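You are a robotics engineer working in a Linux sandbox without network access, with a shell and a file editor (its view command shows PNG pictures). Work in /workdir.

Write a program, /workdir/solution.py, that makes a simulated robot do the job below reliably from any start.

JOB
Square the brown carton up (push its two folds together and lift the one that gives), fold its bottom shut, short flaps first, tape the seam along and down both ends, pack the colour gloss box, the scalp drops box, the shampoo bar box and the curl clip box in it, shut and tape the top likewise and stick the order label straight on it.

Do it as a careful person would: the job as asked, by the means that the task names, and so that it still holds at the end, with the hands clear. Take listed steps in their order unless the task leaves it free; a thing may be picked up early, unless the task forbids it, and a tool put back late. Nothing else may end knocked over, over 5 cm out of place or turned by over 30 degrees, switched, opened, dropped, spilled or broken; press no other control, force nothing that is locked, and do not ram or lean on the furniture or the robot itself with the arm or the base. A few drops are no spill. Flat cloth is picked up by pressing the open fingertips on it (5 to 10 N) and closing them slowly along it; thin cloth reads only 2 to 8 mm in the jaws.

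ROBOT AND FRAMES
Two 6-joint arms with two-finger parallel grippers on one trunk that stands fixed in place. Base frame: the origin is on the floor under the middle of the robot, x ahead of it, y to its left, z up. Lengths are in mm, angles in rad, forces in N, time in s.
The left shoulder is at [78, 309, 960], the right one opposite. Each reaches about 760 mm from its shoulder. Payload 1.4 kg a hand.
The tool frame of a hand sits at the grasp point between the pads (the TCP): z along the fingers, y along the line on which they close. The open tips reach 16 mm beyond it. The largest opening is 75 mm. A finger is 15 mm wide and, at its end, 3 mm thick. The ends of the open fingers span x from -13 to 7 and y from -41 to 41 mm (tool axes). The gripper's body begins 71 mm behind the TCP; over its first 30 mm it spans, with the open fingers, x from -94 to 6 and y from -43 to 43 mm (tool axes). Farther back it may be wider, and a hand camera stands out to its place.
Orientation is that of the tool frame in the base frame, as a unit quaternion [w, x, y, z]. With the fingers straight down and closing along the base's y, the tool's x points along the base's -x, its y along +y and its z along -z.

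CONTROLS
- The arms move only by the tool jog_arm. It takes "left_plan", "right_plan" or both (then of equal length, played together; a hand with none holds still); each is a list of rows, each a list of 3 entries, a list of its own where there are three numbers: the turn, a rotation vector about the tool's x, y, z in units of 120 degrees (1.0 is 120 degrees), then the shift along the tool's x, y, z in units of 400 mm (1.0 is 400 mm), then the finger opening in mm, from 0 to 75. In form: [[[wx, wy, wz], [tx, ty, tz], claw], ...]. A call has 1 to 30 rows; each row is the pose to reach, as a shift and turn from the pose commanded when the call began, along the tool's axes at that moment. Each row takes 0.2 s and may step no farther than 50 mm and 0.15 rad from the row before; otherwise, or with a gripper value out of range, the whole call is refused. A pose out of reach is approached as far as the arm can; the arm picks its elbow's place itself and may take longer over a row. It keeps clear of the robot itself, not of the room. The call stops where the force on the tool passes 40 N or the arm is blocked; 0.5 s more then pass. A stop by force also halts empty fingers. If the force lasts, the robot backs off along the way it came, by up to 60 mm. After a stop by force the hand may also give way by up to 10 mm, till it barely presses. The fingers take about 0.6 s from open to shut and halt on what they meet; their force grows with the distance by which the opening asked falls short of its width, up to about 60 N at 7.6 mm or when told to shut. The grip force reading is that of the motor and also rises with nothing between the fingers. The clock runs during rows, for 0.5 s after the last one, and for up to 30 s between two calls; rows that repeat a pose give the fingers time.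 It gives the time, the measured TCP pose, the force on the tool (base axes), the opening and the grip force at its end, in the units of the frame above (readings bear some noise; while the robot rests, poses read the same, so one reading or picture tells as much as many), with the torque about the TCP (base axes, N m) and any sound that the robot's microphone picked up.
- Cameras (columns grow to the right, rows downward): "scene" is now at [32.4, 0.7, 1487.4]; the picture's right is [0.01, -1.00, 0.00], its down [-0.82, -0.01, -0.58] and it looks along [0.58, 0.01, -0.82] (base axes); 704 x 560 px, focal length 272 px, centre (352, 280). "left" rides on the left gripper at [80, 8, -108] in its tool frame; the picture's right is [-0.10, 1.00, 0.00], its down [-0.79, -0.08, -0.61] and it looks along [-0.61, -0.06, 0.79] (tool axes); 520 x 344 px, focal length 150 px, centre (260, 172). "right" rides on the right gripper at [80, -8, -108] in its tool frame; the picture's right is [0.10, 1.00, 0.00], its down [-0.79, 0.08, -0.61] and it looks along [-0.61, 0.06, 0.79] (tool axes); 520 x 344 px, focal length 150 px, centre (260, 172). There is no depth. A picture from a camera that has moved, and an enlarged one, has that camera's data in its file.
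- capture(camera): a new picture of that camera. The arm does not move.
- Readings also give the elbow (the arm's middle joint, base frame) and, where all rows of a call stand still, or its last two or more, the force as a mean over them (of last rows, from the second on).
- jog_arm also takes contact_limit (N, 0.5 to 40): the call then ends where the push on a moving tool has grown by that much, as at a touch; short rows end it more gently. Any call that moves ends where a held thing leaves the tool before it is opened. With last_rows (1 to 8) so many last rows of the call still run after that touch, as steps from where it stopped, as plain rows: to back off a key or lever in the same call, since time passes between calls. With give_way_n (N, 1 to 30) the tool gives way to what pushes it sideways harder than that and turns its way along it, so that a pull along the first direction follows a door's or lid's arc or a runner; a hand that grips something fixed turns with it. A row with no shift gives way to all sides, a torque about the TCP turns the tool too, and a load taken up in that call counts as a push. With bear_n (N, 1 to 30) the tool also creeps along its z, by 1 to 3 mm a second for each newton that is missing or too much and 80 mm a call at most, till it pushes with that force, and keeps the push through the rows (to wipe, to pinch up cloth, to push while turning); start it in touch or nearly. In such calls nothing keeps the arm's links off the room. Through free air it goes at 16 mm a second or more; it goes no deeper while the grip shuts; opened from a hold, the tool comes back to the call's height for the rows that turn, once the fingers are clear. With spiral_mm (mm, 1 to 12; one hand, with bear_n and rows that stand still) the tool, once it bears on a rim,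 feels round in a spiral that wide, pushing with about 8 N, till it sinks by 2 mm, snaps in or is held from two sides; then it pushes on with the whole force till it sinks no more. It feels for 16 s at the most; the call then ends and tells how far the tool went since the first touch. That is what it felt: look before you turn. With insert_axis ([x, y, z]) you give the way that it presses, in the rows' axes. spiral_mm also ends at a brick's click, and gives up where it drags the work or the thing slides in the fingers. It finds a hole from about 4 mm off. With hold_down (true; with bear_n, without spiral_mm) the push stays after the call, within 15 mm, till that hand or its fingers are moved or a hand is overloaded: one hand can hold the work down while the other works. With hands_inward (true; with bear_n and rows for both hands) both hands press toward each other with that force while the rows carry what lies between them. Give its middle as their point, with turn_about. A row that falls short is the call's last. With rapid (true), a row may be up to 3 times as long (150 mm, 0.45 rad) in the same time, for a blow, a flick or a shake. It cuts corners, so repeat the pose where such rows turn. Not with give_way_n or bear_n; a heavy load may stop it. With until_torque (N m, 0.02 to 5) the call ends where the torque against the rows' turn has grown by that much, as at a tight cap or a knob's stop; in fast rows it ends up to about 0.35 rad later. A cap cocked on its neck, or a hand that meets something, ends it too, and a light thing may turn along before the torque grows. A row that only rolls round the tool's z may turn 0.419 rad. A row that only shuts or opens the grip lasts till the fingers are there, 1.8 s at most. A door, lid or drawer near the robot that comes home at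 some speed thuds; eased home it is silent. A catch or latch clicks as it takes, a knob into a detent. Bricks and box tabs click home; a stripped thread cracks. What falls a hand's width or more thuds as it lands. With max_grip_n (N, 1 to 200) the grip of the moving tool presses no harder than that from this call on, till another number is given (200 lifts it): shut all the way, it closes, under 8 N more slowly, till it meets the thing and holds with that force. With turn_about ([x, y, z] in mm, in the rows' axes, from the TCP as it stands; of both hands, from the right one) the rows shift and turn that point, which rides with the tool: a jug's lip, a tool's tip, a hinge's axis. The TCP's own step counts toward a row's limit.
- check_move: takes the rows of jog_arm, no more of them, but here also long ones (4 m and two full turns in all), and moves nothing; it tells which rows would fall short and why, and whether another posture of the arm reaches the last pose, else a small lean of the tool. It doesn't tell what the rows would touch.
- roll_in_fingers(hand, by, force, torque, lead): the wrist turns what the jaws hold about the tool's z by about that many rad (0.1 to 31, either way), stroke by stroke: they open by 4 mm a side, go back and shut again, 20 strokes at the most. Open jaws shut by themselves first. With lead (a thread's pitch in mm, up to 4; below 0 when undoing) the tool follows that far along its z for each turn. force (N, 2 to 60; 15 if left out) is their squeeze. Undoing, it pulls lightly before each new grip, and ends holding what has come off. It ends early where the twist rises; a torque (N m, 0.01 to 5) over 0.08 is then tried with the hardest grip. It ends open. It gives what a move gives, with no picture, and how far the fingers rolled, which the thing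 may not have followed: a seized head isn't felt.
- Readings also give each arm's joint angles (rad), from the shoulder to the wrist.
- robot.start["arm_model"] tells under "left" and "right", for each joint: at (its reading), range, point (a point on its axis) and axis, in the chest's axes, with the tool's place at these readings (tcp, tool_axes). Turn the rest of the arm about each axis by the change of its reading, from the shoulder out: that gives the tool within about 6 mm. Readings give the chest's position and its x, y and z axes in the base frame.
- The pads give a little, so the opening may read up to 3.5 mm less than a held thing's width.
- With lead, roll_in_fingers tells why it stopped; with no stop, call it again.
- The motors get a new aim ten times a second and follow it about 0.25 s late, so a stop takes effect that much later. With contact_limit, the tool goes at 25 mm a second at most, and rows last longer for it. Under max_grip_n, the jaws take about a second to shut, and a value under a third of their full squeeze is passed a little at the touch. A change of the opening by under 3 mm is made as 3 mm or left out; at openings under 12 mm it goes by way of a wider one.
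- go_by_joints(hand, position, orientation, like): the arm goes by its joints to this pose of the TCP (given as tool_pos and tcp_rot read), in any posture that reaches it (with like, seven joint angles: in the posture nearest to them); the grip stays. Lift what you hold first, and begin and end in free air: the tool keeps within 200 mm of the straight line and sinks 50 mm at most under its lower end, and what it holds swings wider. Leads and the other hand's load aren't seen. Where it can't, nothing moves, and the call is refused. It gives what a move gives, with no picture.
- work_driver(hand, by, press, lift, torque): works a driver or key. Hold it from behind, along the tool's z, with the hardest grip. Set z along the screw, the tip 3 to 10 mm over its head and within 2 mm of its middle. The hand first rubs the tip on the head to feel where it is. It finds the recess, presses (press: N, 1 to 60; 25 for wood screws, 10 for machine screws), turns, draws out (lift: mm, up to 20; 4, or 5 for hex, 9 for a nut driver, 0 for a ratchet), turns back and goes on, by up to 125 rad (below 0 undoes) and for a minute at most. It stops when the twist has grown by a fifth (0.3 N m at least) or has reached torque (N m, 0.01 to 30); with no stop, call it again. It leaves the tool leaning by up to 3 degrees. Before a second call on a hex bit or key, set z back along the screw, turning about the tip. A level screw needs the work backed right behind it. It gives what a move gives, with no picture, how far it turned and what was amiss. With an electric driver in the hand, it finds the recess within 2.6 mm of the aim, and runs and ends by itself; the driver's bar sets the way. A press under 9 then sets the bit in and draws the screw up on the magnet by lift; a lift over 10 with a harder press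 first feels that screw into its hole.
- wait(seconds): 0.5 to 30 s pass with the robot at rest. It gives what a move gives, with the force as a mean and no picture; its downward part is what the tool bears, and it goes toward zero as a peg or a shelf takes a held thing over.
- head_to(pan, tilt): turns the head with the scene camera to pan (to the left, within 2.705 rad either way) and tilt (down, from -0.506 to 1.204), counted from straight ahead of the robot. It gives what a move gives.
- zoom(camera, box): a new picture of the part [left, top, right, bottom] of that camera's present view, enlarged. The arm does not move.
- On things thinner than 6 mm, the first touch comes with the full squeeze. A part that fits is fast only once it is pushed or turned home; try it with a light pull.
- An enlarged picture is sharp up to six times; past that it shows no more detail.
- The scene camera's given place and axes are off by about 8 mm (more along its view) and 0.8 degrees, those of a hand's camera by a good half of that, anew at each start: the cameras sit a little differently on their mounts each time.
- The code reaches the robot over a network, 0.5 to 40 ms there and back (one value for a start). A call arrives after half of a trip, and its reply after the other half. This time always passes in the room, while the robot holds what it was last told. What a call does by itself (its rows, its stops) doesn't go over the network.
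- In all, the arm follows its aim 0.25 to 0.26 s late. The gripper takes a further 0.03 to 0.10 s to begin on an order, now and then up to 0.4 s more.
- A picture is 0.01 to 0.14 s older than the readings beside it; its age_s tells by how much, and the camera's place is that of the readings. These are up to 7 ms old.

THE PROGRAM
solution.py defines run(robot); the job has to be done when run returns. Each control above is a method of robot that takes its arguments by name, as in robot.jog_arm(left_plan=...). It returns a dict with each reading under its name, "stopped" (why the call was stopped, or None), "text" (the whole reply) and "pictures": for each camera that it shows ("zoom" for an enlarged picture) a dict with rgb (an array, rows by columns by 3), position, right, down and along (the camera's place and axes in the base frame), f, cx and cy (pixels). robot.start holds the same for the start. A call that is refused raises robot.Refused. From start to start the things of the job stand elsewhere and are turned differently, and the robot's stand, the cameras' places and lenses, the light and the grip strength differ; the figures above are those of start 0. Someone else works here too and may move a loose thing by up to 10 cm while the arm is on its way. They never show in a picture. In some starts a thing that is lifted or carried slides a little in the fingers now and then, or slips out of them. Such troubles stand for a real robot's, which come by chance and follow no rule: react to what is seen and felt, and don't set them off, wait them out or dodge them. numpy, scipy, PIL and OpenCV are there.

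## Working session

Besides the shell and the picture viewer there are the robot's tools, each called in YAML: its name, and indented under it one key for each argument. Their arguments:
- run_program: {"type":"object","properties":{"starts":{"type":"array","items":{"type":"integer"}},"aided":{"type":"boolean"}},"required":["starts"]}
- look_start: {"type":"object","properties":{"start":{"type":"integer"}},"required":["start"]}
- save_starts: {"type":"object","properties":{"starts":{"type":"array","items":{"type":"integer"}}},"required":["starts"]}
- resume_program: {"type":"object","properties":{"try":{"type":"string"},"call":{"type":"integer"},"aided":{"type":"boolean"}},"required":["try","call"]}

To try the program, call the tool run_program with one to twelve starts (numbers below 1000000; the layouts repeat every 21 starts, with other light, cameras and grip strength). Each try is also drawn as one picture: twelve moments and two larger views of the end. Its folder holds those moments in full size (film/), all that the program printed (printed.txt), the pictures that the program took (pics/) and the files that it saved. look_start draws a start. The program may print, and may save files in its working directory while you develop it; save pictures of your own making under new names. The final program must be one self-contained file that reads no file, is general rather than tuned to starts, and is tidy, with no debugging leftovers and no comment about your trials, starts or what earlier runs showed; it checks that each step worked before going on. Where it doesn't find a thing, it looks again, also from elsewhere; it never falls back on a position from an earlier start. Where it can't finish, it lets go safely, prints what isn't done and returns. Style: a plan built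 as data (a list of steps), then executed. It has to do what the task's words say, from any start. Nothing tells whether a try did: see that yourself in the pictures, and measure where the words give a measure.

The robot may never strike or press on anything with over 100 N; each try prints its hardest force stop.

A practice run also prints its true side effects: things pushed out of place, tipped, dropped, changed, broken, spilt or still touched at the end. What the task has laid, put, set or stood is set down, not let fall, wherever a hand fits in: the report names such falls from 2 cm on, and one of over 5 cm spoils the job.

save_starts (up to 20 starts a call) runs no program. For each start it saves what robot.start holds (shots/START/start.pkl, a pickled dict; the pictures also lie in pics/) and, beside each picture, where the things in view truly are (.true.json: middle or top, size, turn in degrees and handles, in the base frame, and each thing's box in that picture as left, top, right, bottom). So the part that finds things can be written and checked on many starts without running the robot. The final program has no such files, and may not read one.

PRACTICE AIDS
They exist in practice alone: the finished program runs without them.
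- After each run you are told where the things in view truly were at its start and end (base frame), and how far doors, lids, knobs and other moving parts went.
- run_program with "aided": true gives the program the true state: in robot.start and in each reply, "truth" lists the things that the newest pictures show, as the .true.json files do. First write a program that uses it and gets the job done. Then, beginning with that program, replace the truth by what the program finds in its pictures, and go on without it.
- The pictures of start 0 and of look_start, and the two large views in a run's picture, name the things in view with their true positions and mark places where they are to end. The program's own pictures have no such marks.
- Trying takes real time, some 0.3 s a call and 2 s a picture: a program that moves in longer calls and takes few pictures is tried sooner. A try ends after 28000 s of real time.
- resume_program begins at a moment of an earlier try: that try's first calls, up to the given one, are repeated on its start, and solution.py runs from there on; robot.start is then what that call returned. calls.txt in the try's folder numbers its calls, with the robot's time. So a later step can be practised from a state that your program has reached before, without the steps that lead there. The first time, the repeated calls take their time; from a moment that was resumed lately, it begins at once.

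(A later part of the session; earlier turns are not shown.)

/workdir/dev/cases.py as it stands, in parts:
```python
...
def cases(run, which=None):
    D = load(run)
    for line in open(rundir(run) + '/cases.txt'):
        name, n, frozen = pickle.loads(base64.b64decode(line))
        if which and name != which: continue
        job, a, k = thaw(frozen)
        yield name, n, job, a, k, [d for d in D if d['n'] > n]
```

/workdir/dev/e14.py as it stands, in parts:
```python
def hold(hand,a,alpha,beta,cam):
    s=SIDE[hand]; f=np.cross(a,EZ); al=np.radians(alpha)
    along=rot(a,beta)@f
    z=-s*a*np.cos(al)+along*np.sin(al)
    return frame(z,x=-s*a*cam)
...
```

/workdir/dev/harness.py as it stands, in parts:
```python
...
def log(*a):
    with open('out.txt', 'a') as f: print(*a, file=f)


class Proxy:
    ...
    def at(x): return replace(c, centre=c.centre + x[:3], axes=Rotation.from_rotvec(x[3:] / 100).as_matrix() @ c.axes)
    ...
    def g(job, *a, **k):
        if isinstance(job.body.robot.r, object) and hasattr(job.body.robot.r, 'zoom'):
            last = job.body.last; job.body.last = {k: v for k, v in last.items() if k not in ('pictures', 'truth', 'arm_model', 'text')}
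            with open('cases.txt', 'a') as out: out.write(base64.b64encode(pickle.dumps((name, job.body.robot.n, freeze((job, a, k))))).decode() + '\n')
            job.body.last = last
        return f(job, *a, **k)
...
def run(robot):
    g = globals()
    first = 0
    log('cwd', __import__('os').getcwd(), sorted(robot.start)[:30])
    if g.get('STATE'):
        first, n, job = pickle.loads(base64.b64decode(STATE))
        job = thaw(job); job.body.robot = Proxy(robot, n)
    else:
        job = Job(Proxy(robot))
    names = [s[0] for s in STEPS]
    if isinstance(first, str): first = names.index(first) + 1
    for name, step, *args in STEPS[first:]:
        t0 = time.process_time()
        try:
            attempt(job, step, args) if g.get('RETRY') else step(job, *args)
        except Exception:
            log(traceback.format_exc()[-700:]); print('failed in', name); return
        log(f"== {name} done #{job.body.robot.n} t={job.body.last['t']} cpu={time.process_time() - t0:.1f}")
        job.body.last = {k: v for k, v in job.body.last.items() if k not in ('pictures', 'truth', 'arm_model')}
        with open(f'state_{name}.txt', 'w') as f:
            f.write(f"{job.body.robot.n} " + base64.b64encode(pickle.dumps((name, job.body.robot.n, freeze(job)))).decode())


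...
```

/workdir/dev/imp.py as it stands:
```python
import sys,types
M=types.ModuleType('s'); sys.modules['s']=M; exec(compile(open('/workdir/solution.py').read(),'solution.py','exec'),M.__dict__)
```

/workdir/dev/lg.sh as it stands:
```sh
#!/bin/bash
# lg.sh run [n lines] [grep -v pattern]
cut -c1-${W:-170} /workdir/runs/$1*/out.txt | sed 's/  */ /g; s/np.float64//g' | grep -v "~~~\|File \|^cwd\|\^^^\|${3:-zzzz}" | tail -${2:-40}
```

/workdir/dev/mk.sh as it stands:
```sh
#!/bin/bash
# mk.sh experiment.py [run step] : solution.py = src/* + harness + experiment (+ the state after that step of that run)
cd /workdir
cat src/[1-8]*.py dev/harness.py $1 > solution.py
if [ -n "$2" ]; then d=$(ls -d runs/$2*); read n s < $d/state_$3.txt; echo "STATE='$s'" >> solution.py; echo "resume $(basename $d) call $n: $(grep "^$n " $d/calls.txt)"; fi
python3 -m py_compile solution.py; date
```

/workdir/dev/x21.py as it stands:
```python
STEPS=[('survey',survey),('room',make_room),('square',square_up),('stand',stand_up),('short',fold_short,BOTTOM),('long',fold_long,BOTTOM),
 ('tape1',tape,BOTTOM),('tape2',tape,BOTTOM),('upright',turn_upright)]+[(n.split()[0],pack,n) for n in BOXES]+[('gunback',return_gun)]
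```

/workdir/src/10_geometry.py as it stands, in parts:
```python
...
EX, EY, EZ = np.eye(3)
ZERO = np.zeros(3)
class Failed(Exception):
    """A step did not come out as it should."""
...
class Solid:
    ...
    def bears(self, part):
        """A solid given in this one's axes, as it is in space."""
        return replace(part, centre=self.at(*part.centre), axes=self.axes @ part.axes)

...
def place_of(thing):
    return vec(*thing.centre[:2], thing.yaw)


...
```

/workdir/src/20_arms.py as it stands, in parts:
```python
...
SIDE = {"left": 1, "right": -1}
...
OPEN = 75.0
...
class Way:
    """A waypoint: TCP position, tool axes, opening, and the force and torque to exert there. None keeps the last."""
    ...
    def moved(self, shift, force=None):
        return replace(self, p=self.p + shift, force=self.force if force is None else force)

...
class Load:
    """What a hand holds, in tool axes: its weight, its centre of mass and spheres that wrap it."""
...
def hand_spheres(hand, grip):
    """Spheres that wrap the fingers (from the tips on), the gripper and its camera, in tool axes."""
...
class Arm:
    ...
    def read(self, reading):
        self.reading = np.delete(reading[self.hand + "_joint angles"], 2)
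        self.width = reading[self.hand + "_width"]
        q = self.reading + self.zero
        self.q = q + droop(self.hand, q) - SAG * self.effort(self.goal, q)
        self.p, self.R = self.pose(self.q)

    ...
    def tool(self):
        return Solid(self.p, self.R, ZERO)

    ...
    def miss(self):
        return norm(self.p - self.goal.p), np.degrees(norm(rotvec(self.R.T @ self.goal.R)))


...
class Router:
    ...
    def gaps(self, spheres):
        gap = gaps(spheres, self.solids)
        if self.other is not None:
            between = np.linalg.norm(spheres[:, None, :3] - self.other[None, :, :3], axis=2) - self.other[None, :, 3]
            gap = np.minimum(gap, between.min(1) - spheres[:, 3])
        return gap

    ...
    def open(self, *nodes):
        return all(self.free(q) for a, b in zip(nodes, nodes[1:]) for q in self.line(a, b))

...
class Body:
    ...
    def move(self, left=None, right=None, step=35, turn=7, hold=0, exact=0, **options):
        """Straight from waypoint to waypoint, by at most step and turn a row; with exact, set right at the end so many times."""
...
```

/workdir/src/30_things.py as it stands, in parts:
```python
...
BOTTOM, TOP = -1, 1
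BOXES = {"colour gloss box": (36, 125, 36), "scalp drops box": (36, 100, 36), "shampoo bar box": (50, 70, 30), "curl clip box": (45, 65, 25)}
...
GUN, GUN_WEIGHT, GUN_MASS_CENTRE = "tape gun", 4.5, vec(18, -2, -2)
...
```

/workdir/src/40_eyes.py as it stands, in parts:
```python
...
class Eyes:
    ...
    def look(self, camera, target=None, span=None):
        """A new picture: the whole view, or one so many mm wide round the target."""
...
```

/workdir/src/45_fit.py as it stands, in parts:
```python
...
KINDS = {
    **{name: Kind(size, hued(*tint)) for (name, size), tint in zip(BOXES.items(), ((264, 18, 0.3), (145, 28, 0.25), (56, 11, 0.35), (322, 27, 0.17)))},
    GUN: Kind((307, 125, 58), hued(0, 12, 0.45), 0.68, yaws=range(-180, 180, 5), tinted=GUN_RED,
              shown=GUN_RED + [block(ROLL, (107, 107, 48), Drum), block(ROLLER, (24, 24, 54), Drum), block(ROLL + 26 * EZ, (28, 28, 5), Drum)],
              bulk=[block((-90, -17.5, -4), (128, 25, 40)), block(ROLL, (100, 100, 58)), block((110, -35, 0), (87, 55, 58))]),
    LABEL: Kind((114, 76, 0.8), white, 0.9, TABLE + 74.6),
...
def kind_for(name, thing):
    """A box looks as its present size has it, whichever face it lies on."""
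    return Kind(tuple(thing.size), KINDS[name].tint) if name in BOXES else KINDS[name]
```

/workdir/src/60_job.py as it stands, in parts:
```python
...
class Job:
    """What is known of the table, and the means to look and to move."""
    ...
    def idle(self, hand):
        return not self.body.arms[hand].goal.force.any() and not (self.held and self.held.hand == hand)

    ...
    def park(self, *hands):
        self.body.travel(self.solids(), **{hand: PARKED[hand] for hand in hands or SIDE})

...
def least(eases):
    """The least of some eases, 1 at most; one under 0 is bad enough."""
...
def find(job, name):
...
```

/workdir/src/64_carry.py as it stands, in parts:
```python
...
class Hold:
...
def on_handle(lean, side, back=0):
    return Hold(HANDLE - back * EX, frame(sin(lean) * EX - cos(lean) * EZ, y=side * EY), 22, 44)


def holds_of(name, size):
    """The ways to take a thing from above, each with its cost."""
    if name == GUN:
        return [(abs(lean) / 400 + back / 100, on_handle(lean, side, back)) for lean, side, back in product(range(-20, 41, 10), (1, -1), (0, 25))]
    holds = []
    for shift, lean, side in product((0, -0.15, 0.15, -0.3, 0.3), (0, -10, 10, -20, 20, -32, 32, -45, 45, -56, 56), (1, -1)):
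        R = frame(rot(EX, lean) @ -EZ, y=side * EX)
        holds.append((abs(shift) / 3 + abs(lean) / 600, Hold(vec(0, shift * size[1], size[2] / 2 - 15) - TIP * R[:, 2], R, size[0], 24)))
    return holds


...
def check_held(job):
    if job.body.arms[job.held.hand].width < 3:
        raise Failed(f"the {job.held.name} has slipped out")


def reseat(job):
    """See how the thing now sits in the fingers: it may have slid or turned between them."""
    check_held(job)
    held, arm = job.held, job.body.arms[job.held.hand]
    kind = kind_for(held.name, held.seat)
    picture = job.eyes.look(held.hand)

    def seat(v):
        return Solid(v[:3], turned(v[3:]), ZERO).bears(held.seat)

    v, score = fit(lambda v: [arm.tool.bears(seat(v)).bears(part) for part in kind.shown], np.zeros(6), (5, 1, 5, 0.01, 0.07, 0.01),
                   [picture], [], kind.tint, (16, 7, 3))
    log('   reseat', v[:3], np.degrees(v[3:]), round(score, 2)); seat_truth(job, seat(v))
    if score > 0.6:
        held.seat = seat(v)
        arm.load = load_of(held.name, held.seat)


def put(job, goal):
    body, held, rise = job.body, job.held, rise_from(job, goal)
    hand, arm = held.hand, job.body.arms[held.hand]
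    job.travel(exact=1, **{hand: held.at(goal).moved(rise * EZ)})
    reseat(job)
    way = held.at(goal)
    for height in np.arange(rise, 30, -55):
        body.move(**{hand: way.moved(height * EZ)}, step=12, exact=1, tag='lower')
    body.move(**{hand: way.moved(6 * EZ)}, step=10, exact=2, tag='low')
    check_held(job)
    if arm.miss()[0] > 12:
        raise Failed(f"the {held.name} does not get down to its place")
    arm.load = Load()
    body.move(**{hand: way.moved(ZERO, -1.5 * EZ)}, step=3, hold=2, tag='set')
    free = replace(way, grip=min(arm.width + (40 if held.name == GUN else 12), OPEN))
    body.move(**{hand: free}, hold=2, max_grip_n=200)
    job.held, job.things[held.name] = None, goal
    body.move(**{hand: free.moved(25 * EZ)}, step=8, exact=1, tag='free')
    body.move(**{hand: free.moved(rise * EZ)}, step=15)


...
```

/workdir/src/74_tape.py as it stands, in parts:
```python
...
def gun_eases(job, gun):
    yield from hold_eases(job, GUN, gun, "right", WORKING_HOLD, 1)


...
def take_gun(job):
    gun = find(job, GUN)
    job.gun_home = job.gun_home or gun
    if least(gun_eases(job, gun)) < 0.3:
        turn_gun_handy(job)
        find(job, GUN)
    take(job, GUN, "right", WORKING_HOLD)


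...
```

```bash
cd /workdir && cat src/45_fit.py; cat dev/cases.py; ls runs/074_start12/pics | tail -8
```

```text
# ---------------------------------------------------------------- finding things in pictures

def ramp(value, low, high):
    return np.clip((value - low) / (high - low), 0, 1).astype(np.float32)


def hued(hue, spread, vivid):
    """Tells for each pixel, from 0 to 1, how well it has this hue and at least this saturation."""
    def tint(picture):
        h, s, v = picture.hsv
        return ramp(np.abs(wrap(h - hue)), spread + 4, spread - 4) * ramp(s, 0.6 * vivid, vivid) * ramp(v, 0.1, 0.2)
    return tint


def cardboard(picture):
    """Board is yellower and lighter than the other browns in view."""
    h, s, v = picture.hsv
    brown = hued(31, 19, 0.25)(picture) * ramp(s, 0.75, 0.65)
    shade = h + 12 * np.log(v + 0.02)
    middle = np.percentile(shade[brown > 0.5], (20, 97)).mean() if (brown > 0.5).any() else 0
    return brown * ramp(shade, middle - 5, middle + 5)


def white(picture):
    h, s, v = picture.hsv
    return ramp(s, 0.25, 0.15) * ramp(v, 0.45, 0.6)


def round_about(place, reach):
    return np.column_stack([place[:2] - reach, place[:2] + reach])


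def spots(picture, tint, parts, area, yaws):
    """Places on the table (x, y, yaw), the best first, where these parts, given about the origin,
    would cover what has this tint and leave bare what is round them."""
    height = np.mean([part.centre[2] for part in parts])
    eye = picture.p - vec(*np.mean(area, 1), 0)
    radius = max(np.linalg.norm(part.corners() - height * EZ, axis=1).max() for part in parts) * 1.4
    cell = max(3.0, radius / 60)
    half = int(radius / cell) + 6
    grid = np.stack(np.meshgrid(*(np.arange(low - half * cell, high + half * cell, cell) for low, high in area), [height], indexing="ij"), -1)[:, :, 0]
    pixels = picture.pixels(grid)
    plan = sample(tint(picture) * ~picture.hidden, pixels) * ((pixels >= 0) & (pixels < picture.size)).all(-1)
    rays = 3 * np.stack(np.meshgrid(*[cell * np.arange(-half, half + 1)] * 2, [height], indexing="ij"), -1).reshape(-1, 3) - 2 * eye
    matches = []
    for yaw in yaws:
        inside = np.any([part.hides(eye @ rot(EZ, yaw), rays @ rot(EZ, yaw)) for part in parts], 0).reshape(2 * half + 1, -1)
        ring = ndimage.binary_dilation(inside, iterations=5) & ~inside
        matches.append(cv2.filter2D(plan, -1, inside / inside.sum() - ring / ring.sum())[half:-half, half:-half])
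    match, turn, grid = np.max(matches, 0), np.argmax(matches, 0), grid[half:-half, half:-half, :2]
    enough, places = max(0.6 * match.max(), 0.12), []
    while match.max() >= enough and len(places) < 6:
        best = np.unravel_index(match.argmax(), match.shape)
        places.append(vec(*grid[best], yaws[turn[best]]))
        match[np.linalg.norm(grid - grid[best], axis=-1) < 80] = 0
    return places


def edge_marks(picture, solids, others, spacing):
    """Pieces of the solids' edges that are open to the camera: each one's solid, its middle in that solid's axes and in space, and its run."""
    marks = []
    for k, solid in enumerate(solids):
        for a, b in solid.edges(picture.p):
            count = int(norm(b - a) / spacing + 0.7)
            middles = [a + (i + 0.5) / count * (b - a) for i in range(count)]
            marks += [(k, *middle, *solid.at(*middle), *(solid.axes @ (b - a) / count)) for middle in middles]
    marks = np.array(marks).reshape(-1, 10)
    marks = marks[(picture.depth(marks[:, 4:7]) > 40) & ~np.any([solid.hides(picture.p, marks[:, 4:7]) for solid in solids + others], 0)]
    return marks[:, 0].astype(int), *np.split(marks[:, 1:], 3, axis=1)


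def edge_like(contrast):
    return contrast**2 / (contrast**2 + 0.08**2)


def edge_maps(picture):
    """For twelve directions, by how much more each pixel looks like an edge that runs so than like one across it."""
    (by_row, by_column), blur = np.gradient(picture.tones, axis=(0, 1)), max(picture.f / 140, 2)
    maps = np.array([edge_like(2 * np.linalg.norm(by_row * cos(a) - by_column * sin(a), axis=2)) for a in range(0, 180, 15)], np.float32)
    maps = np.array([cv2.GaussianBlur(cv2.dilate(plane, np.ones((int(blur) | 1,) * 2)), (0, 0), blur / 2) for plane in maps - np.roll(maps, 6, axis=0)])
    return np.pad(((maps - 0.12) * ~picture.hidden)[:, 1:-1, 1:-1], ((0, 0), (1, 1), (1, 1)))


def sweep(picture, maps, solids, others, middle, reach, twists):
    """The shift (x, y) of up to reach and the twist about middle with which the solids' edges best lie on the picture's."""
    _, _, points, runs = edge_marks(picture, solids, others, 16)
    shifts, found = np.array(grid((-reach, reach + 1, 6), (-reach, reach + 1, 6), (0, 1))), []
    for twist in twists:
        at, run = middle + (points - middle) @ rot(EZ, twist).T, runs @ rot(EZ, twist).T
        ways = np.arctan2(*(picture.pixels(at + run) - picture.pixels(at)).T[::-1]) * 12 / np.pi
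        column, row = np.clip(picture.pixels(shifts[:, None] + at) + 0.5, 0, picture.size - 1).astype(int).T
        scores = maps[ways.round().astype(int)[:, None] % 12, row, column].sum(0)
        found.append((scores.max(), vec(*shifts[scores.argmax(), :2], twist)))
    return max(found, key=lambda pair: pair[0])[1]


class Tracing:
    """The edges of some solids that a picture should show, and how much like an edge it looks across each, within so many mm."""

    def __init__(self, picture, solids, others, tint, reach):
        self.picture = picture
        scale = picture.f / max(picture.depth(np.mean([solid.centre for solid in solids], 0)), 80)
        owner, local, points, runs = edge_marks(picture, solids, others, max(4.0, 6 / scale))
        at, run = picture.pixels(points), picture.pixels(points + runs / 2) - picture.pixels(points - runs / 2)
        length = np.linalg.norm(run, axis=1)
        column, row = np.clip(at, 0, picture.size - 1).astype(int).T
        shown = (length > 1.5) & ((at > 3) & (at < picture.size - 4)).all(1) & ~picture.hidden[row, column]
        self.owner, self.local, self.at, self.run = owner[shown], local[shown], at[shown], run[shown]
        self.normal = (run[shown] / length[shown, None]) @ [(0, 1), (-1, 0)]
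        self.span = int(reach * scale) + 3
        self.profiles = self.across(solids, tint, max(0.6, scale * reach / 12)) if shown.any() else np.zeros((0, 2 * self.span + 1))

    def points(self, solids):
        centres, axes = (np.array([getattr(solid, k) for solid in solids])[self.owner] for k in ("centre", "axes"))
        return centres + np.einsum("nij,nj->ni", axes, self.local)

    def across(self, solids, tint, blur):
        picture = self.picture
        lines = self.at[:, None] + np.arange(-self.span - 1, self.span + 2)[:, None] * self.normal[:, None]

        def read(image):
            return np.mean([sample(image, lines + f * self.run[:, None]) for f in (-0.6, -0.3, 0, 0.3, 0.6)], 0)

        tones = read(picture.tones)
        contrast = np.linalg.norm(tones[:, 2:] - tones[:, :-2], axis=2)
        profiles = edge_like(contrast) * (0.6 + 0.4 * contrast / ndimage.maximum_filter1d(contrast + 1e-6, 7, axis=1))
        if tint is not None:
            beside = [picture.beyond(self.at + side * 2 * self.normal) for side in (1, -1)]
            inward = np.subtract(*(np.any([solid.hides(picture.p, rays) for solid in solids], 0).astype(float) for rays in beside))
            step = ndimage.gaussian_filter1d(read(tint(picture))[:, 1:-1], 1.5 * blur + 0.5, axis=1, order=1) * 2.5 * (1.5 * blur + 0.5)
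            profiles = profiles + inward[:, None] * step
        return ndimage.gaussian_filter1d(profiles, blur, axis=1)

    def offsets(self, solids):
        """How far, in pixels, the edges of these solids lie from the marked ones."""
        return ((self.picture.pixels(self.points(solids)) - self.at) * self.normal).sum(1)

    def scores(self, offsets):
        place = np.clip(offsets + self.span, 0, 2 * self.span - 1e-6)
        low, rows = place.astype(int), np.arange(len(self.owner))
        return self.profiles[rows, low] * (1 - place + low) + self.profiles[rows, low + 1] * (place - low)


def fit(shape, guess, doubt, pictures, others=(), tint=None, reaches=(30, 10, 4)):
    """The values, within some of their doubt of the guess, for which the edges of shape's solids lie on edges in the pictures.

    It also gives how well they then do, about 0.2 where there is nothing and over 0.5 where the thing is.
    """
    rng, x, doubt = np.random.default_rng(0), np.zeros(len(guess)), vec(*doubt)
    for reach in reaches:
        tracings = [Tracing(picture, shape(guess + x * doubt), list(others), tint, reach) for picture in pictures]
        nudged = [shape(guess + (x + 0.01 * step) * doubt) for step in np.eye(len(x))]
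        slopes = [np.array([tracing.offsets(solids) / 0.01 for solids in nudged]) for tracing in tracings]
        spread = np.minimum(1.5, 0.6 / (np.hstack([np.abs(slope) / tracing.span for slope, tracing in zip(slopes, tracings)]).max(1, initial=1e-6)))
        best = np.zeros(len(x))
        for size in np.geomspace(1, 0.04, 22):
            trials = best + size * spread * rng.normal(size=(160, len(x))) * (rng.random((160, len(x))) < rng.random((160, 1))**2 + 1 / len(x))
            trials[0] = best
            score = sum(tracing.scores(trials @ slope).sum(1) for slope, tracing in zip(slopes, tracings))
            best = trials[np.argmax(score - 0.5 * ((x + trials)**2).sum(1))]
        x = x + best
    scores = np.concatenate([tracing.scores(best @ slope) for slope, tracing in zip(slopes, tracings)])
    return guess + x * doubt, float(scores.sum() / (len(scores) + 10))


def block(centre, size, kind=Solid, axes=np.eye(3)):
    return kind(vec(*centre), axes, vec(*size))


@dataclass
class Kind:
    """What a thing looks like, and how well its edges must fit for it to count as seen.

    Its parts are given in its own axes: those that show, those that have its tint, and those that take room.
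    """
    size: tuple
    tint: callable = None
    sure: float = 0.8
    foot: float = TABLE
    yaws: range = range(-90, 90, 5)
    shown: list = None
    tinted: list = None
    bulk: list = None

    def __post_init__(self):
        self.shown = self.shown or [block(ZERO, self.size)]
        self.tinted, self.bulk = self.tinted or self.shown, self.bulk or self.shown

    def at(self, x, y, yaw, rise=0.0):
        return standing(x, y, self.foot + rise, yaw, self.size)

    def parts(self, place):
        return [self.at(*place).bears(part) for part in self.shown]

    def guesses(self, area, picture):
        """Places in the area where it may be; each is tried again by itself, as the camera sees it from there."""
        parts = [self.at(0, 0, 0).bears(part) for part in self.tinted]
        return [again for place in spots(picture, self.tint, parts, area, self.yaws)
                for again in spots(picture, self.tint, parts, round_about(place, 30), self.yaws)[:1]]

    def confirm(self, place, pictures, others):
        """Its place (x, y, yaw, and if given its rise) near this one, as the pictures show it; None if it is not there."""
        place, score = fit(self.parts, place, (6, 6, 3, 4)[:len(place)], pictures, others, self.tint, (14, 7, 3))
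        log('   confirm', place, round(score, 2))
        return place if score > self.sure else None

    def seek(self, area, pictures, others):
        """Its place in this area of the first picture; None if it is not there."""
        reach, guesses = np.clip(max(self.size) / 6, 20, 60), self.guesses(area, pictures[0])
        for starts in (guesses, [place + vec(0, 0, turn * self.yaws.step) for place in guesses[:2] for turn in (-12, -6, 6, 12, 18)]):
            rough = [fit(self.parts, place, (reach / 2, reach / 2, 2 * self.yaws.step), pictures[:1] + pictures[1::3], others, self.tint, (reach, reach / 3, 6))
                     for place in starts]
            found = self.confirm(max(rough, key=lambda pair: pair[1])[0], pictures, others) if rough else None
            if found is not None:
                return found
        return None


FLAT = Carton(ZERO, np.column_stack([EY, EZ, EX]), 2.0)
FLAT_KIND = Kind((LENGTH, WIDTH, 0), cardboard, 0.5, 0.0, range(45, 136, 5), FLAT.placed(0, 0, 0).solids())
GUN_RED = [block((-90, -17.5, -1), (128, 25, 22)), block(ROLL + 24 * EZ, (75, 75, 1), Drum)]
EASEL = block((-29, 0, 0), (2, 420, 297), axes=rot(EY, 27))
KINDS = {
    **{name: Kind(size, hued(*tint)) for (name, size), tint in zip(BOXES.items(), ((264, 18, 0.3), (145, 28, 0.25), (56, 11, 0.35), (322, 27, 0.17)))},
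    GUN: Kind((307, 125, 58), hued(0, 12, 0.45), 0.68, yaws=range(-180, 180, 5), tinted=GUN_RED,
              shown=GUN_RED + [block(ROLL, (107, 107, 48), Drum), block(ROLLER, (24, 24, 54), Drum), block(ROLL + 26 * EZ, (28, 28, 5), Drum)],
              bulk=[block((-90, -17.5, -4), (128, 25, 40)), block(ROLL, (100, 100, 58)), block((110, -35, 0), (87, 55, 58))]),
    LABEL: Kind((114, 76, 0.8), white, 0.9, TABLE + 74.6),
    "label feeder": Kind((118, 120, 75)),
    "leaflet": Kind((193, 420, 265), white, 0.8, yaws=range(-30, 31, 3), shown=[EASEL], tinted=[block((-45, 0, -125), (110, 430, 2))],
                    bulk=[replace(EASEL, size=vec(8, 420, 297)), block((67, 0, 0), (60, 420, 265))]),
    "table": Kind((700, 1200, 25), hued(27, 13, 0.38), 0.45, TABLE - 25, range(-2, 3))}


def kind_for(name, thing):
    """A box looks as its present size has it, whichever face it lies on."""
    return Kind(tuple(thing.size), KINDS[name].tint) if name in BOXES else KINDS[name]


"""Replay of recorded perception cases: for name, n, job, args, kw, shots in cases(run)"""
exec(open('/workdir/dev/data.py').read())
import base64
def cases(run, which=None):
    D = load(run)
    for line in open(rundir(run) + '/cases.txt'):
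        name, n, frozen = pickle.loads(base64.b64decode(line))
        if which and name != which: continue
        job, a, k = thaw(frozen)
        yield name, n, job, a, k, [d for d in D if d['n'] > n]
359_zoom.json
359_zoom.png
362_zoom.json
362_zoom.png
370_zoom.json
370_zoom.png
383_right.json
383_right.png
```

```bash
cd /workdir && cat dev/data.py; cat > /tmp/r1.py <<'EOF'
import sys
exec(open('/workdir/dev/cases.py').read())
outs=[]
for name,n,job,a,k,shots in cases(sys.argv[1],'reseat'):
    d=shots[0]; held=job.held; arm=job.body.arms[held.hand]
    print(n,held.name,d.keys())
EOF
python3 /tmp/r1.py 074_start12; cat src/40_eyes.py | sed -n 1,125p
```

```text
exec(open('/workdir/dev/imp.py').read())
from s import *
import json,glob,time,pickle,os,sys
from PIL import Image
def rundir(run): return f"/workdir/runs/{run}" if os.path.isdir(f"/workdir/runs/{run}") else glob.glob(f"/workdir/runs/{run}*")[0]
def load(run):
    d=rundir(run)
    rows=[json.loads(l) for l in open(d+'/truth.jsonl')]
    fs=sorted(glob.glob(d+'/pics/*.png'),key=lambda f:int(os.path.basename(f).split('_')[0])); fs=[f for f in fs if not os.path.basename(f).startswith('000')]
    out=[]; k=len(fs)-1
    for r in rows[::-1]:
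        want='zoom' if r['call']=='zoom' else r['args']['camera']
        while not fs[k].endswith(want+'.png'): k-=1
        f=fs[k]; k-=1
        j=json.load(open(f[:-4]+'.json')); j['rgb']=np.array(Image.open(f).convert('RGB'))
        out.append(dict(name=os.path.basename(f)[:-4],cam=r['args']['camera'],shot=j,read=r['read'],truth=r['truth'],n=r['n'],call=r['call']))
    return out[::-1]
class Still:
    def __init__(s,start): s.start=start
def start_of(run):
    d=rundir(run); P={}
    for c in ('scene','left','right'):
        j=json.load(open(f'{d}/pics/000_{c}.json')); j['rgb']=np.array(Image.open(f'{d}/pics/000_{c}.png').convert('RGB')); P[c]=j
    return P
def restore(run,step='cal'):
    import base64
    n,s=open(rundir(run)+f'/state_{step}.txt').read().split()
    return thaw(pickle.loads(base64.b64decode(s))[2])
def placed(job,d):
    job.body.take(scalars(d['read'])); p=job.eyes.placed(Picture.given(d['cam'],d['shot'])); return replace(p,hidden=p.covered(job.body.spheres()))
def draw(im,pic,solids,col=(255,0,0),k=1):
    for s in solids:
        c=s.corners()
        if pic.depth(c).min()<20: continue
        u=(pic.pixels(c)+.5)*k-.5
        for bit in (1,2,4):
            for i in range(8):
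                if not i&bit: cv2.line(im,tuple((u[i]*16).astype(int).tolist()),tuple((u[i|bit]*16).astype(int).tolist()),col,1,cv2.LINE_AA,4)
    return im
def sheet(ims,cols,name='a',w=None):
    w=w or 1500//cols; ims=[cv2.resize(i,(w,int(w*i.shape[0]/i.shape[1])),interpolation=cv2.INTER_AREA) for i in ims]; h=max(i.shape[0] for i in ims)
    W=np.zeros((h*((len(ims)+cols-1)//cols),w*cols,3),np.uint8)
    for k,i in enumerate(ims): W[k//cols*h:k//cols*h+i.shape[0],k%cols*w:(k%cols+1)*w]=i
    Image.fromarray(W).save(f'/workdir/v/{name}.png')
def scalars(r): return {k:(v[0] if len(v)==1 else v) for k,v in r.items()}
RUNS=['060_start0','061_start1','060_start2']+[f'061_start{k}' for k in range(3,14)]+['060_start20']

def traced(pic,solids,k=2,box=None,col=(0,255,255)):
    im=cv2.resize(pic.rgb,None,fx=k,fy=k,interpolation=cv2.INTER_CUBIC); t=Tracing(pic,solids,[],None,3)
    for a,r in zip(t.at,t.run): cv2.line(im,tuple((((a-r/4+.5)*k-.5)*16).astype(int).tolist()),tuple((((a+r/4+.5)*k-.5)*16).astype(int).tolist()),col,1,cv2.LINE_AA,4)
    if box and len(t.at):
        c=(t.at.min(0)+t.at.max(0))/2*k; h=np.ptp(t.at,axis=0).max()*k*.6+6
        im=cv2.getRectSubPix(im,(int(2*h),int(2*h)),tuple(c.tolist()))
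    return im
334 tape gun dict_keys(['name', 'cam', 'shot', 'read', 'truth', 'n', 'call'])
# ---------------------------------------------------------------- the cameras

@dataclass
class Picture:
    """A picture with its camera's place, its axes (right, down, along) as columns, and the pixels that the arms may hide."""
    camera: str
    rgb: np.ndarray
    p: np.ndarray
    R: np.ndarray
    f: float
    c: np.ndarray
    hidden: np.ndarray = None

    @classmethod
    def given(cls, camera, shot):
        return cls(camera, np.asarray(shot["rgb"], np.uint8), vec(*shot["position"]),
                   frame(shot["along"], x=vec(*shot["right"])), shot["f"], vec(shot["cx"], shot["cy"]) - 0.5)

    @property
    def size(self):
        return np.array(self.rgb.shape[1::-1])

    @cached_property
    def hsv(self):
        return cv2.cvtColor(cv2.GaussianBlur(self.rgb / np.float32(255), (0, 0), 1), cv2.COLOR_RGB2HSV).transpose(2, 0, 1)

    @cached_property
    def tones(self):
        """Brightness and, magnified, two colour differences, all as ratios."""
        logs = np.log(cv2.GaussianBlur(self.rgb.astype(np.float32), (0, 0), 0.7) + 25)
        return logs @ np.float32([(0.33, 2, 0.5), (0.33, -2, 0.5), (0.33, 0, -1)])

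    def depth(self, points):
        return (points - self.p) @ self.R[:, 2]

    def pixels(self, points):
        d = (points - self.p) @ self.R
        return self.c + self.f * d[..., :2] / np.maximum(d[..., 2:], 1)

    def beyond(self, pixels):
        """Points far out on the rays through these pixels."""
        return self.p + 3000 * ((pixels - self.c) / self.f @ self.R[:, :2].T + self.R[:, 2])

    def covered(self, spheres):
        """The pixels in which any of the spheres shows."""
        mask = np.zeros(self.rgb.shape[:2], np.uint8)
        ring = np.array([heading(a) for a in range(0, 360, 30)])
        for *centre, radius in spheres:
            if self.depth(vec(*centre)) > radius + 2:
                rim = centre + radius * ring @ frame(centre - self.p, y=self.R[:, 1]).T
                cv2.fillConvexPoly(mask, np.clip(self.pixels(rim), -9999, 9999).astype(np.int32), 1)
        return mask > 0


class Eyes:
    """Takes pictures and tells where they were truly taken from."""

    def __init__(self, body):
        self.body = body
        self.whole = {camera: Picture.given(camera, shot) for camera, shot in body.robot.start["pictures"].items()}
        self.mounts = {"scene": (ZERO, np.eye(3))}
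        for hand, arm in body.arms.items():
            p, R = chain(hand, arm.reading)[:2]
            self.mounts[hand] = (self.whole[hand].p - p) @ R, R.T @ self.whole[hand].R

    def placed(self, picture):
        bearer = self.body.arms.get(picture.camera, self.whole["scene"])
        offset, axes = self.mounts[picture.camera]
        return replace(picture, p=bearer.p + bearer.R @ offset, R=bearer.R @ axes)

    def correct(self, mounts, joints):
        self.mounts = mounts
        for hand, arm in self.body.arms.items():
            arm.zero, arm.shift = joints[hand]
            arm.read(self.body.last)
            arm.goal = replace(arm.goal, p=arm.p, R=arm.R)

    def turn_head(self, pan, tilt):
        self.body.take(self.body.robot.head_to(pan=pan, tilt=tilt))
        self.whole["scene"] = Picture.given("scene", self.body.robot.capture(camera="scene")["pictures"]["scene"])

    def look(self, camera, target=None, span=None):
        """A new picture: the whole view, or one so many mm wide round the target."""
        if camera in SIDE:
            self.body.wait(0.5)
        if target is None:
            shot = self.body.robot.capture(camera=camera)["pictures"][camera]
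        else:
            whole = self.placed(self.whole[camera])
            half = whole.size / 2 * np.clip(span * whole.f / max(whole.depth(target), 1) / whole.size[0], 1 / 6, 1)
            middle = np.clip(whole.pixels(target), half, whole.size - half)
            box = np.r_[middle - half, middle + half].round().astype(int).tolist()
            shot = self.body.robot.zoom(camera=camera, box=box)["pictures"]["zoom"]
        picture = self.placed(Picture.given(camera, shot))
        return replace(picture, hidden=picture.covered(self.body.spheres()))


def sample(image, pixels):
    return cv2.remap(image, pixels.astype(np.float32), None, cv2.INTER_LINEAR, borderMode=cv2.BORDER_REPLICATE)


def landmarks(picture):
    """Marks that can be told again from elsewhere: their rays in the camera's axes, and what they look like.

    They are sought in a stereographic copy, where a wide lens does not stretch them.
    """
    scale = 2 * picture.f * (1.0 if picture.camera == "scene" else 2.2)
    rim = (np.array(list(product((0, 0.5, 1), repeat=2))) * picture.size - picture.c) / picture.f
    rim = scale * rim / (1 + np.sqrt(1 + (rim**2).sum(1, keepdims=True)))

    def rays(xy):
        s = (xy + rim.min(0)) / scale
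        n = (s**2).sum(-1, keepdims=True)
        return np.concatenate([2 * s, 1 - n], -1) / (1 + n)

    grid = rays(np.stack(np.meshgrid(*map(np.arange, np.ptp(rim, axis=0))), -1))
    source = (grid[..., :2] / grid[..., 2:] * picture.f + picture.c).astype(np.float32)
    grey = cv2.remap(cv2.cvtColor(picture.rgb, cv2.COLOR_RGB2GRAY), source, None, cv2.INTER_CUBIC)
    mask = cv2.erode(cv2.remap(255 * (~picture.hidden).astype(np.uint8), source, None, cv2.INTER_NEAREST), np.ones((9, 9), np.uint8))
    marks, looks = cv2.SIFT_create(2500, contrastThreshold=0.02, enable_precise_upscale=True).detectAndCompute(grey, mask)
    if looks is None:
        return np.empty((0, 3)), np.empty((0, 128), np.float32)
    return rays(np.array([mark.pt for mark in marks])), np.sqrt(looks / looks.sum(1, keepdims=True))
```

View /workdir/runs/074_start12/pics/383_right.png

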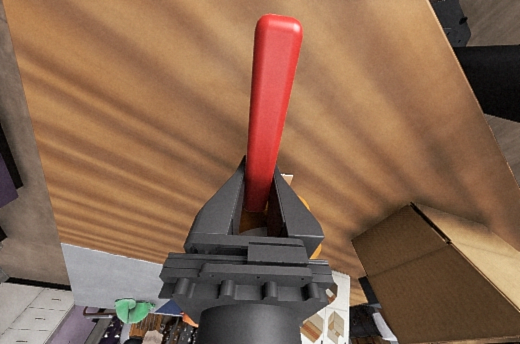

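```bash
cd /workdir && python3 - <<'EOF'
s=open('src/64_carry.py').read()
s=s.replace('''        return [(abs(lean) / 400 + back / 100, on_handle(lean, side, back)) for lean, side, back in product(range(-20, 41, 10), (1, -1), (0, 25))]
''','''        holds = [(abs(lean) / 400 + back / 100, on_handle(lean, side, back)) for lean, side, back in product(range(-20, 41, 10), (1, -1), (0, 15, 30))]
        spheres = hand_spheres("right", 66)
        return [(cost, hold) for cost, hold in holds if gaps(np.column_stack([hold.p + spheres[:, :3] @ hold.R.T, spheres[:, 3]]), KINDS[GUN].bulk[1:]).min() > 2]
''')
s=s.replace('''    """See how the thing now sits in the fingers: it may have slid or turned between them."""
    check_held(job)
    held, arm = job.held, job.body.arms[job.held.hand]
''','''    """See how the thing now sits in the fingers, unless the gripper hides most of it: it may have slid or turned between them."""
    check_held(job)
    held, arm = job.held, job.body.arms[job.held.hand]
    if held.seat.centre[0] < -40:
        return
''')
s=s.replace('''    if arm.miss()[0] > 12:
        raise Failed(f"the {held.name} does not get down to its place")
    arm.load = Load()
    body.move(**{hand: way.moved(ZERO, -1.5 * EZ)}, step=3, hold=2, tag='set')
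''','''    if arm.miss()[0] > (25 if held.name == GUN else 12):
        raise Failed(f"the {held.name} does not get down to its place")
    arm.load = Load()
    body.move(**{hand: way.moved(ZERO, -(5 if held.name == GUN else 1.5) * EZ)}, step=3, hold=2, tag='set')
''')
open('src/64_carry.py','w').write(s)
EOF
dev/mk.sh dev/x21.py 074_start12 long; cat > /tmp/t.py <<'EOF'
exec(open('/workdir/dev/imp.py').read())
from s import *
for c,h in holds_of(GUN,None): print(round(c,2),h.p[0],h.R[:,2].round(2),h.R[0,0].round(1), ((ZERO-h.p)@h.R).round())
EOF
python3 /tmp/t.py
```

```text
resume 074_start12 call 301: 301 614.7 s zoom
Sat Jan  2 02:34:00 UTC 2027
0.05 -50.0 [-0.3 -0.  -0.9] 0.9 [ 46. -18. -21.]
0.2 -65.0 [-0.3 -0.  -0.9] 0.9 [ 60. -18. -26.]
0.35 -80.0 [-0.3 -0.  -0.9] 0.9 [ 74. -18. -31.]
0.17 -65.0 [-0.2 -0.  -1. ] -1.0 [-63.  18. -15.]
0.33 -80.0 [-0.2 -0.  -1. ] -1.0 [-78.  18. -18.]
0.03 -50.0 [-0.2 -0.  -1. ] 1.0 [ 49. -18. -13.]
0.17 -65.0 [-0.2 -0.  -1. ] 1.0 [ 63. -18. -15.]
0.33 -80.0 [-0.2 -0.  -1. ] 1.0 [ 78. -18. -18.]
0.0 -50.0 [ 0.  0. -1.] -1.0 [-50.  18.  -4.]
0.15 -65.0 [ 0.  0. -1.] -1.0 [-65.  18.  -4.]
0.3 -80.0 [ 0.  0. -1.] -1.0 [-80.  18.  -4.]
0.0 -50.0 [ 0.  0. -1.] 1.0 [ 50. -18.  -4.]
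0.15 -65.0 [ 0.  0. -1.] 1.0 [ 65. -18.  -4.]
0.3 -80.0 [ 0.  0. -1.] 1.0 [ 80. -18.  -4.]
0.03 -50.0 [ 0.2  0.  -1. ] -1.0 [-50.  18.   5.]
0.17 -65.0 [ 0.2  0.  -1. ] -1.0 [-65.  18.   7.]
0.33 -80.0 [ 0.2  0.  -1. ] -1.0 [-79.  18.  10.]
0.03 -50.0 [ 0.2  0.  -1. ] 1.0 [ 50. -18.   5.]
0.17 -65.0 [ 0.2  0.  -1. ] 1.0 [ 65. -18.   7.]
0.33 -80.0 [ 0.2  0.  -1. ] 1.0 [ 79. -18.  10.]
0.05 -50.0 [ 0.3  0.  -0.9] -0.9 [-48.  18.  13.]
0.2 -65.0 [ 0.3  0.  -0.9] -0.9 [-62.  18.  18.]
0.35 -80.0 [ 0.3  0.  -0.9] -0.9 [-77.  18.  24.]
0.05 -50.0 [ 0.3  0.  -0.9] 0.9 [ 48. -18.  13.]
0.2 -65.0 [ 0.3  0.  -0.9] 0.9 [ 62. -18.  18.]
0.35 -80.0 [ 0.3  0.  -0.9] 0.9 [ 77. -18.  24.]
0.07 -50.0 [ 0.5  0.  -0.9] -0.9 [-45.  18.  22.]
0.22 -65.0 [ 0.5  0.  -0.9] -0.9 [-58.  18.  29.]
0.38 -80.0 [ 0.5  0.  -0.9] -0.9 [-71.  18.  37.]
0.07 -50.0 [ 0.5  0.  -0.9] 0.9 [ 45. -18.  22.]
0.22 -65.0 [ 0.5  0.  -0.9] 0.9 [ 58. -18.  29.]
0.38 -80.0 [ 0.5  0.  -0.9] 0.9 [ 71. -18.  37.]
0.1 -50.0 [ 0.6  0.  -0.8] -0.8 [-41.  18.  29.]
0.25 -65.0 [ 0.6  0.  -0.8] -0.8 [-52.  18.  39.]
0.4 -80.0 [ 0.6  0.  -0.8] -0.8 [-64.  18.  48.]
0.1 -50.0 [ 0.6  0.  -0.8] 0.8 [ 41. -18.  29.]
0.25 -65.0 [ 0.6  0.  -0.8] 0.8 [ 52. -18.  39.]
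0.4 -80.0 [ 0.6  0.  -0.8] 0.8 [ 64. -18.  48.]
```

```bash
cd /workdir && sed -i 's/KINDS\[GUN\].bulk\[1:\]).min() > 2\]/KINDS[GUN].bulk[1:]).min() > 12]/' src/64_carry.py && dev/mk.sh dev/x21.py 074_start12 long; python3 /tmp/t.py | awk '$2==-50.0 || $2==-65.0' | cut -c1-40 | tr '\n' ';'
```

```text
resume 074_start12 call 301: 301 614.7 s zoom
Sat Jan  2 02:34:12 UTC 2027
0.05 -50.0 [-0.3 -0.  -0.9] 0.9 [ 46. -1;0.2 -65.0 [-0.3 -0.  -0.9] 0.9 [ 60. -18;0.03 -50.0 [-0.2 -0.  -1. ] 1.0 [ 49. -1;0.17 -65.0 [-0.2 -0.  -1. ] 1.0 [ 63. -1;0.15 -65.0 [ 0.  0. -1.] -1.0 [-65.  18.;0.0 -50.0 [ 0.  0. -1.] 1.0 [ 50. -18.  ;0.15 -65.0 [ 0.  0. -1.] 1.0 [ 65. -18. ;0.17 -65.0 [ 0.2  0.  -1. ] -1.0 [-65.  ;0.03 -50.0 [ 0.2  0.  -1. ] 1.0 [ 50. -1;0.17 -65.0 [ 0.2  0.  -1. ] 1.0 [ 65. -1;0.05 -50.0 [ 0.3  0.  -0.9] -0.9 [-48.  ;0.2 -65.0 [ 0.3  0.  -0.9] -0.9 [-62.  1;0.05 -50.0 [ 0.3  0.  -0.9] 0.9 [ 48. -1;0.2 -65.0 [ 0.3  0.  -0.9] 0.9 [ 62. -18;0.07 -50.0 [ 0.5  0.  -0.9] -0.9 [-45.  ;0.22 -65.0 [ 0.5  0.  -0.9] -0.9 [-58.  ;0.07 -50.0 [ 0.5  0.  -0.9] 0.9 [ 45. -1;0.22 -65.0 [ 0.5  0.  -0.9] 0.9 [ 58. -1;0.1 -50.0 [ 0.6  0.  -0.8] -0.8 [-41.  1;0.25 -65.0 [ 0.6  0.  -0.8] -0.8 [-52.  ;0.1 -50.0 [ 0.6  0.  -0.8] 0.8 [ 41. -18;0.25 -65.0 [ 0.6  0.  -0.8] 0.8 [ 52. -1;
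```

resume_program:
  try: "074_start12"
  call: 301
  aided: true

```text
start 12: the program ran to its end; ended at 667 s after 29 calls; force stops 0; side effects: none; picture: runs/075_start12/film.png
truly, at the start (base frame, mm): brown carton middle [440.0, -145.0, 742.0], turned -90.0 degrees; colour gloss box middle [359.0, 245.0, 758.0], turned 14.0 degrees; brown carton inside top [398.0, -145.0, 818.0], turned -90.0 degrees; scalp drops box middle [491.0, 96.0, 758.0], turned 84.0 degrees; shampoo bar box middle [310.0, 81.0, 755.0], turned -53.0 degrees; curl clip box middle [533.0, 201.0, 752.0], turned -28.0 degrees; order label middle [590.0, 80.0, 815.0], turned -90.0 degrees; brown carton left bottom flap middle [358.0, -110.0, 748.0], turned to 0.0 degrees (shut 90.0, open 0.0); brown carton front bottom flap middle [354.0, -145.0, 742.0], turned to 0.0 degrees (shut 90.0, open 0.0); brown carton left wall middle [440.0, -110.0, 748.0], turned to 2.0 degrees (shut 90.0, open 0.0); brown carton back bottom flap middle [354.0, -295.0, 751.0], turned to 0.0 degrees (shut 90.0, open 0.0); brown carton left top flap middle [522.0, -110.0, 748.0], turned to 0.0 degrees (shut 90.0, open 0.0); brown carton front top flap middle [526.0, -145.0, 742.0], turned to 0.0 degrees (shut 90.0, open 0.0); brown carton back wall middle [440.0, -295.0, 751.0], turned to 178.0 degrees (shut 90.0, open 0.0); brown carton back top flap middle [526.0, -295.0, 751.0], turned to 0.0 degrees (shut 90.0, open 0.0); label feeder middle [616.0, 80.0, 777.0], turned -90.0 degrees
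truly, at the end (base frame, mm): brown carton middle [346.0, -164.0, 864.0], turned -76.0 degrees; colour gloss box middle [359.0, 245.0, 758.0], turned 14.0 degrees; brown carton inside top [421.0, -145.0, 906.0], turned -76.0 degrees; scalp drops box middle [491.0, 96.0, 758.0], turned 84.0 degrees; shampoo bar box middle [438.0, 334.0, 755.0], turned 96.0 degrees; curl clip box middle [533.0, 201.0, 752.0], turned -28.0 degrees; order label middle [590.0, 80.0, 815.0], turned -90.0 degrees; red tape gun middle [457.0, -552.0, 769.0], turned 12.0 degrees; brown carton right wall middle [448.0, -257.0, 864.0], turned to 87.4 degrees (shut 90.0, open 0.0); brown carton right top flap middle [448.0, -257.0, 782.0], turned to -0.0 degrees (shut 90.0, open 0.0); brown carton right bottom flap middle [440.0, -220.0, 908.0], turned to 90.3 degrees (shut 90.0, open 0.0); brown carton front top flap middle [346.0, -164.0, 778.0], turned to 0.1 degrees (shut 90.0, open 0.0); brown carton front bottom flap middle [375.0, -156.0, 935.0], turned to 52.6 degrees (shut 90.0, open 0.0); brown carton back bottom flap middle [467.0, -141.0, 936.0], turned to 52.1 degrees (shut 90.0, open 0.0); brown carton back wall middle [497.0, -134.0, 864.0], turned to 92.6 degrees (shut 90.0, open 0.0); brown carton back top flap middle [496.0, -134.0, 778.0], turned to 0.8 degrees (shut 90.0, open 0.0)
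truly, parts that move: brown carton left bottom flap turns from 90 (shut) to 0 (open) degrees: 0 at the start, 0 to 90.2 on the way, 88.8 at the end; brown carton front bottom flap turns from 90 (shut) to 0 (open) degrees: 0 at the start, -1.5 to 90.3 on the way, 52.6 at the end; brown carton left wall turns from 90 (shut) to 0 (open) degrees: 2 at the start, 2 to 90.5 on the way, 87.4 at the end; brown carton back bottom flap turns from 90 (shut) to 0 (open) degrees: 0 at the start, -1.5 to 90.3 on the way, 52.1 at the end; brown carton left top flap turns from 90 (shut) to 0 (open) degrees: 0 at the start, 0 to 0 on the way, 0 at the end; brown carton front top flap turns from 90 (shut) to 0 (open) degrees: 0 at the start, -2.1 to 2.1 on the way, 0.1 at the end; brown carton back wall turns from 90 (shut) to 0 (open) degrees: 178 at the start, 89.5 to 178 on the way, 92.6 at the end; brown carton back top flap turns from 90 (shut) to 0 (open) degrees: 0 at the start, -0.3 to 3.6 on the way, 0.8 at the end
failed in tape1
```

```bash
cd /workdir && W=170 dev/lg.sh 075 70 "^aim"
```

```text
 seen #302 [ 424.3 -100.8 864. ] psi=94.3 ang=87.8 fb=52 rb=89 bb=51 lb=89 s=[0.59, 0.59] moved=[0. 0.] 0.0
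 TRUE #302 [ 427.7 -101.5 864. ] psi=94.7 ang=87.8 fb=52 rb=89 bb=51 lb=89 up=[-0. 0.] n=2
 near #308 t=631.3 l tip=[419.8 24.3 884.1] e=[0.7 0.2 0.1] re=[ 0. -0. 0.] w=0.0
 near #308 t=631.3 r tip=[ 428.2 -224.1 881.9] e=[-1.8 0.7 -2.9] re=[ 0. 0.6 -0. ] w=0.0
 seen #313 [ 417.7 -148.3 864. ] psi=103.4 ang=87.8 fb=52 rb=89 bb=51 lb=89 s=[0.59, 0.59] moved=[-0.8 1.7] -1.6
 TRUE #313 [ 421.5 -148.7 864. ] psi=103.8 ang=87.4 fb=53 rb=90 bb=52 lb=89 up=[-0. -0.] n=11
 confirm [ 461. -537.8 10. ] 0.87
carry tape gun right [-50. -17.5 -4. ] [0.34, 0.0, -0.94] [ 461. -537.8 10. ] -> [ 461. -537.8 30. ]
 confirm [ 464.5 -536.8 9.7 0.2] 0.81
 down #328 t=661.8 r tip=[ 424.6 -561.6 751.2] e=[ 1. -0.1 1. ] re=[ 0.2 -0.3 0. ] w=65.9
 shut #329 t=664.4 r tip=[ 424.5 -562.8 751. ] e=[ 0.9 -1.2 0.8] re=[-0.2 -0.2 0.1] w=21.9
 STOP 330 stopped in row 6 (right hand): the held thing left the tool; the commanded pose is now the measured one
 lift #330 t=666.7 r tip=[ 437.3 -571.4 828. ] e=[12.9 -9.2 17.5] re=[-2.7 -3.1 0.1] w=0.0
 ?? lift #330 r e=[12.9 -9.2 17.5] p=[ 431.1 -571.6 842.7] q=[-0.67, 0.63, 1.55, 0.65, 1.32, -0.81] dq=[-0.2 1.6 1. 1.5 -0.2 -0. ] cmd=[0. 0. 0. 0. 0. 0.] apart=600
b)
 turn_gun_handy(job)
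 carry(job, GUN, *feasible(best_carry(job, GUN, home, goals, ["right"]), "turn the tape gun"))
 take(job, name, hand, hold)
 check_held(job)
 raise Failed(f"the {job.held.name} has slipped out")
<run_path>.Failed: the tape gun has slipped out
```

```bash
cd /workdir && cat > src/80_plan.py <<'EOF'


# ---------------------------------------------------------------- the plan

ATTEMPTS = 4


@dataclass
class Step:
    what: str
    do: callable
    args: tuple = ()


PLAN = [Step("look the table over", survey),
        Step("make room for the carton", make_room),
        Step("square the carton up", square_up),
        Step("fold the bottom's short flaps", fold_short, (BOTTOM,)),
        Step("fold the bottom's long flaps", fold_long, (BOTTOM,)),
        Step("tape the bottom over one end", tape, (BOTTOM,)),
        Step("tape the bottom over the other end", tape, (BOTTOM,)),
        Step("turn the carton upright", turn_upright),
        *(Step(f"pack the {name}", pack, (name,)) for name in BOXES),
        Step("put the tape gun back", return_gun)]


def let_go(job):
    """After a mishap: stop pushing, let go of what should not be held, put back what is, and take the hands away."""
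    body = job.body
    for arm in body.arms.values():
        arm.goal = Way(arm.p, arm.R, arm.goal.grip, ZERO, ZERO)
    if job.held and body.arms[job.held.hand].width < 3:
        note_fall(job)
    body.move(**{h: Way(grip=min(arm.width + 30, OPEN) if job.idle(h) and not arm.goal.grip and arm.width > 1 else None) for h, arm in body.arms.items()},
              hold=3)
    with suppress(Failed):
        job.park(*filter(job.idle, SIDE))
    if job.held:
        put(job, job.held.origin)
    job.park()


def attempt(job, step):
    """Whether the step was done; after a mishap it is begun again from a new look."""
    for _ in range(ATTEMPTS):
        try:
            step.do(job, *step.args)
            return True
        except (Failed, job.body.robot.Refused) as mishap:
            print(f"{step.what}: {mishap}")
            log('MISHAP', step.what, mishap, '#', job.body.robot.n)
        for _ in range(2):
            with suppress(Failed, job.body.robot.Refused):
                let_go(job)
                break
    return False


def run(robot):
    job = Job(robot)
    for k, step in enumerate(PLAN):
        if not attempt(job, step):
            print("Not done: " + "; ".join(left.what for left in PLAN[k:]) + ".")
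            return
    print("The carton is packed, taped and labelled.")
EOF
python3 - <<'EOF'
s=open('/workdir/src/64_carry.py').read()
s=s.replace('''def reseat(job):''','''def note_fall(job):
    """What has slipped out lies about under the hand."""
    held, arm = job.held, job.body.arms[job.held.hand]
    job.things[held.name] = kind_for(held.name, held.seat).at(*place_of(arm.tool.bears(held.seat)))
    job.held, arm.load = None, Load()


def reseat(job):''')
open('/workdir/src/64_carry.py','w').write(s)
s=open('/workdir/dev/harness.py').read()
s=s.replace('''            attempt(job, step, args) if g.get('RETRY') else step(job, *args)
''','''            if not g.get('RETRY'): step(job, *args)
            elif not attempt(job, Step(name, step, tuple(args))): print('failed in', name); return
''')
open('/workdir/dev/harness.py','w').write(s)
s=open('/workdir/src/74_tape.py').read()
s=s.replace('''    gun = find(job, GUN)
    job.gun_home = job.gun_home or gun
    if least(gun_eases(job, gun)) < 0.3:
''','''    gun = find(job, GUN)
    job.gun_home = job.gun_home or gun
    if least(gun_eases(job, gun)) < 0.3:
''')
open('/workdir/src/74_tape.py','w').write(s)
EOF
echo "RETRY=True" >> dev/x21.py; dev/mk.sh dev/x21.py 074_start12 long
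```

```text
resume 074_start12 call 301: 301 614.7 s zoom
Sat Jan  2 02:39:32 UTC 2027
```

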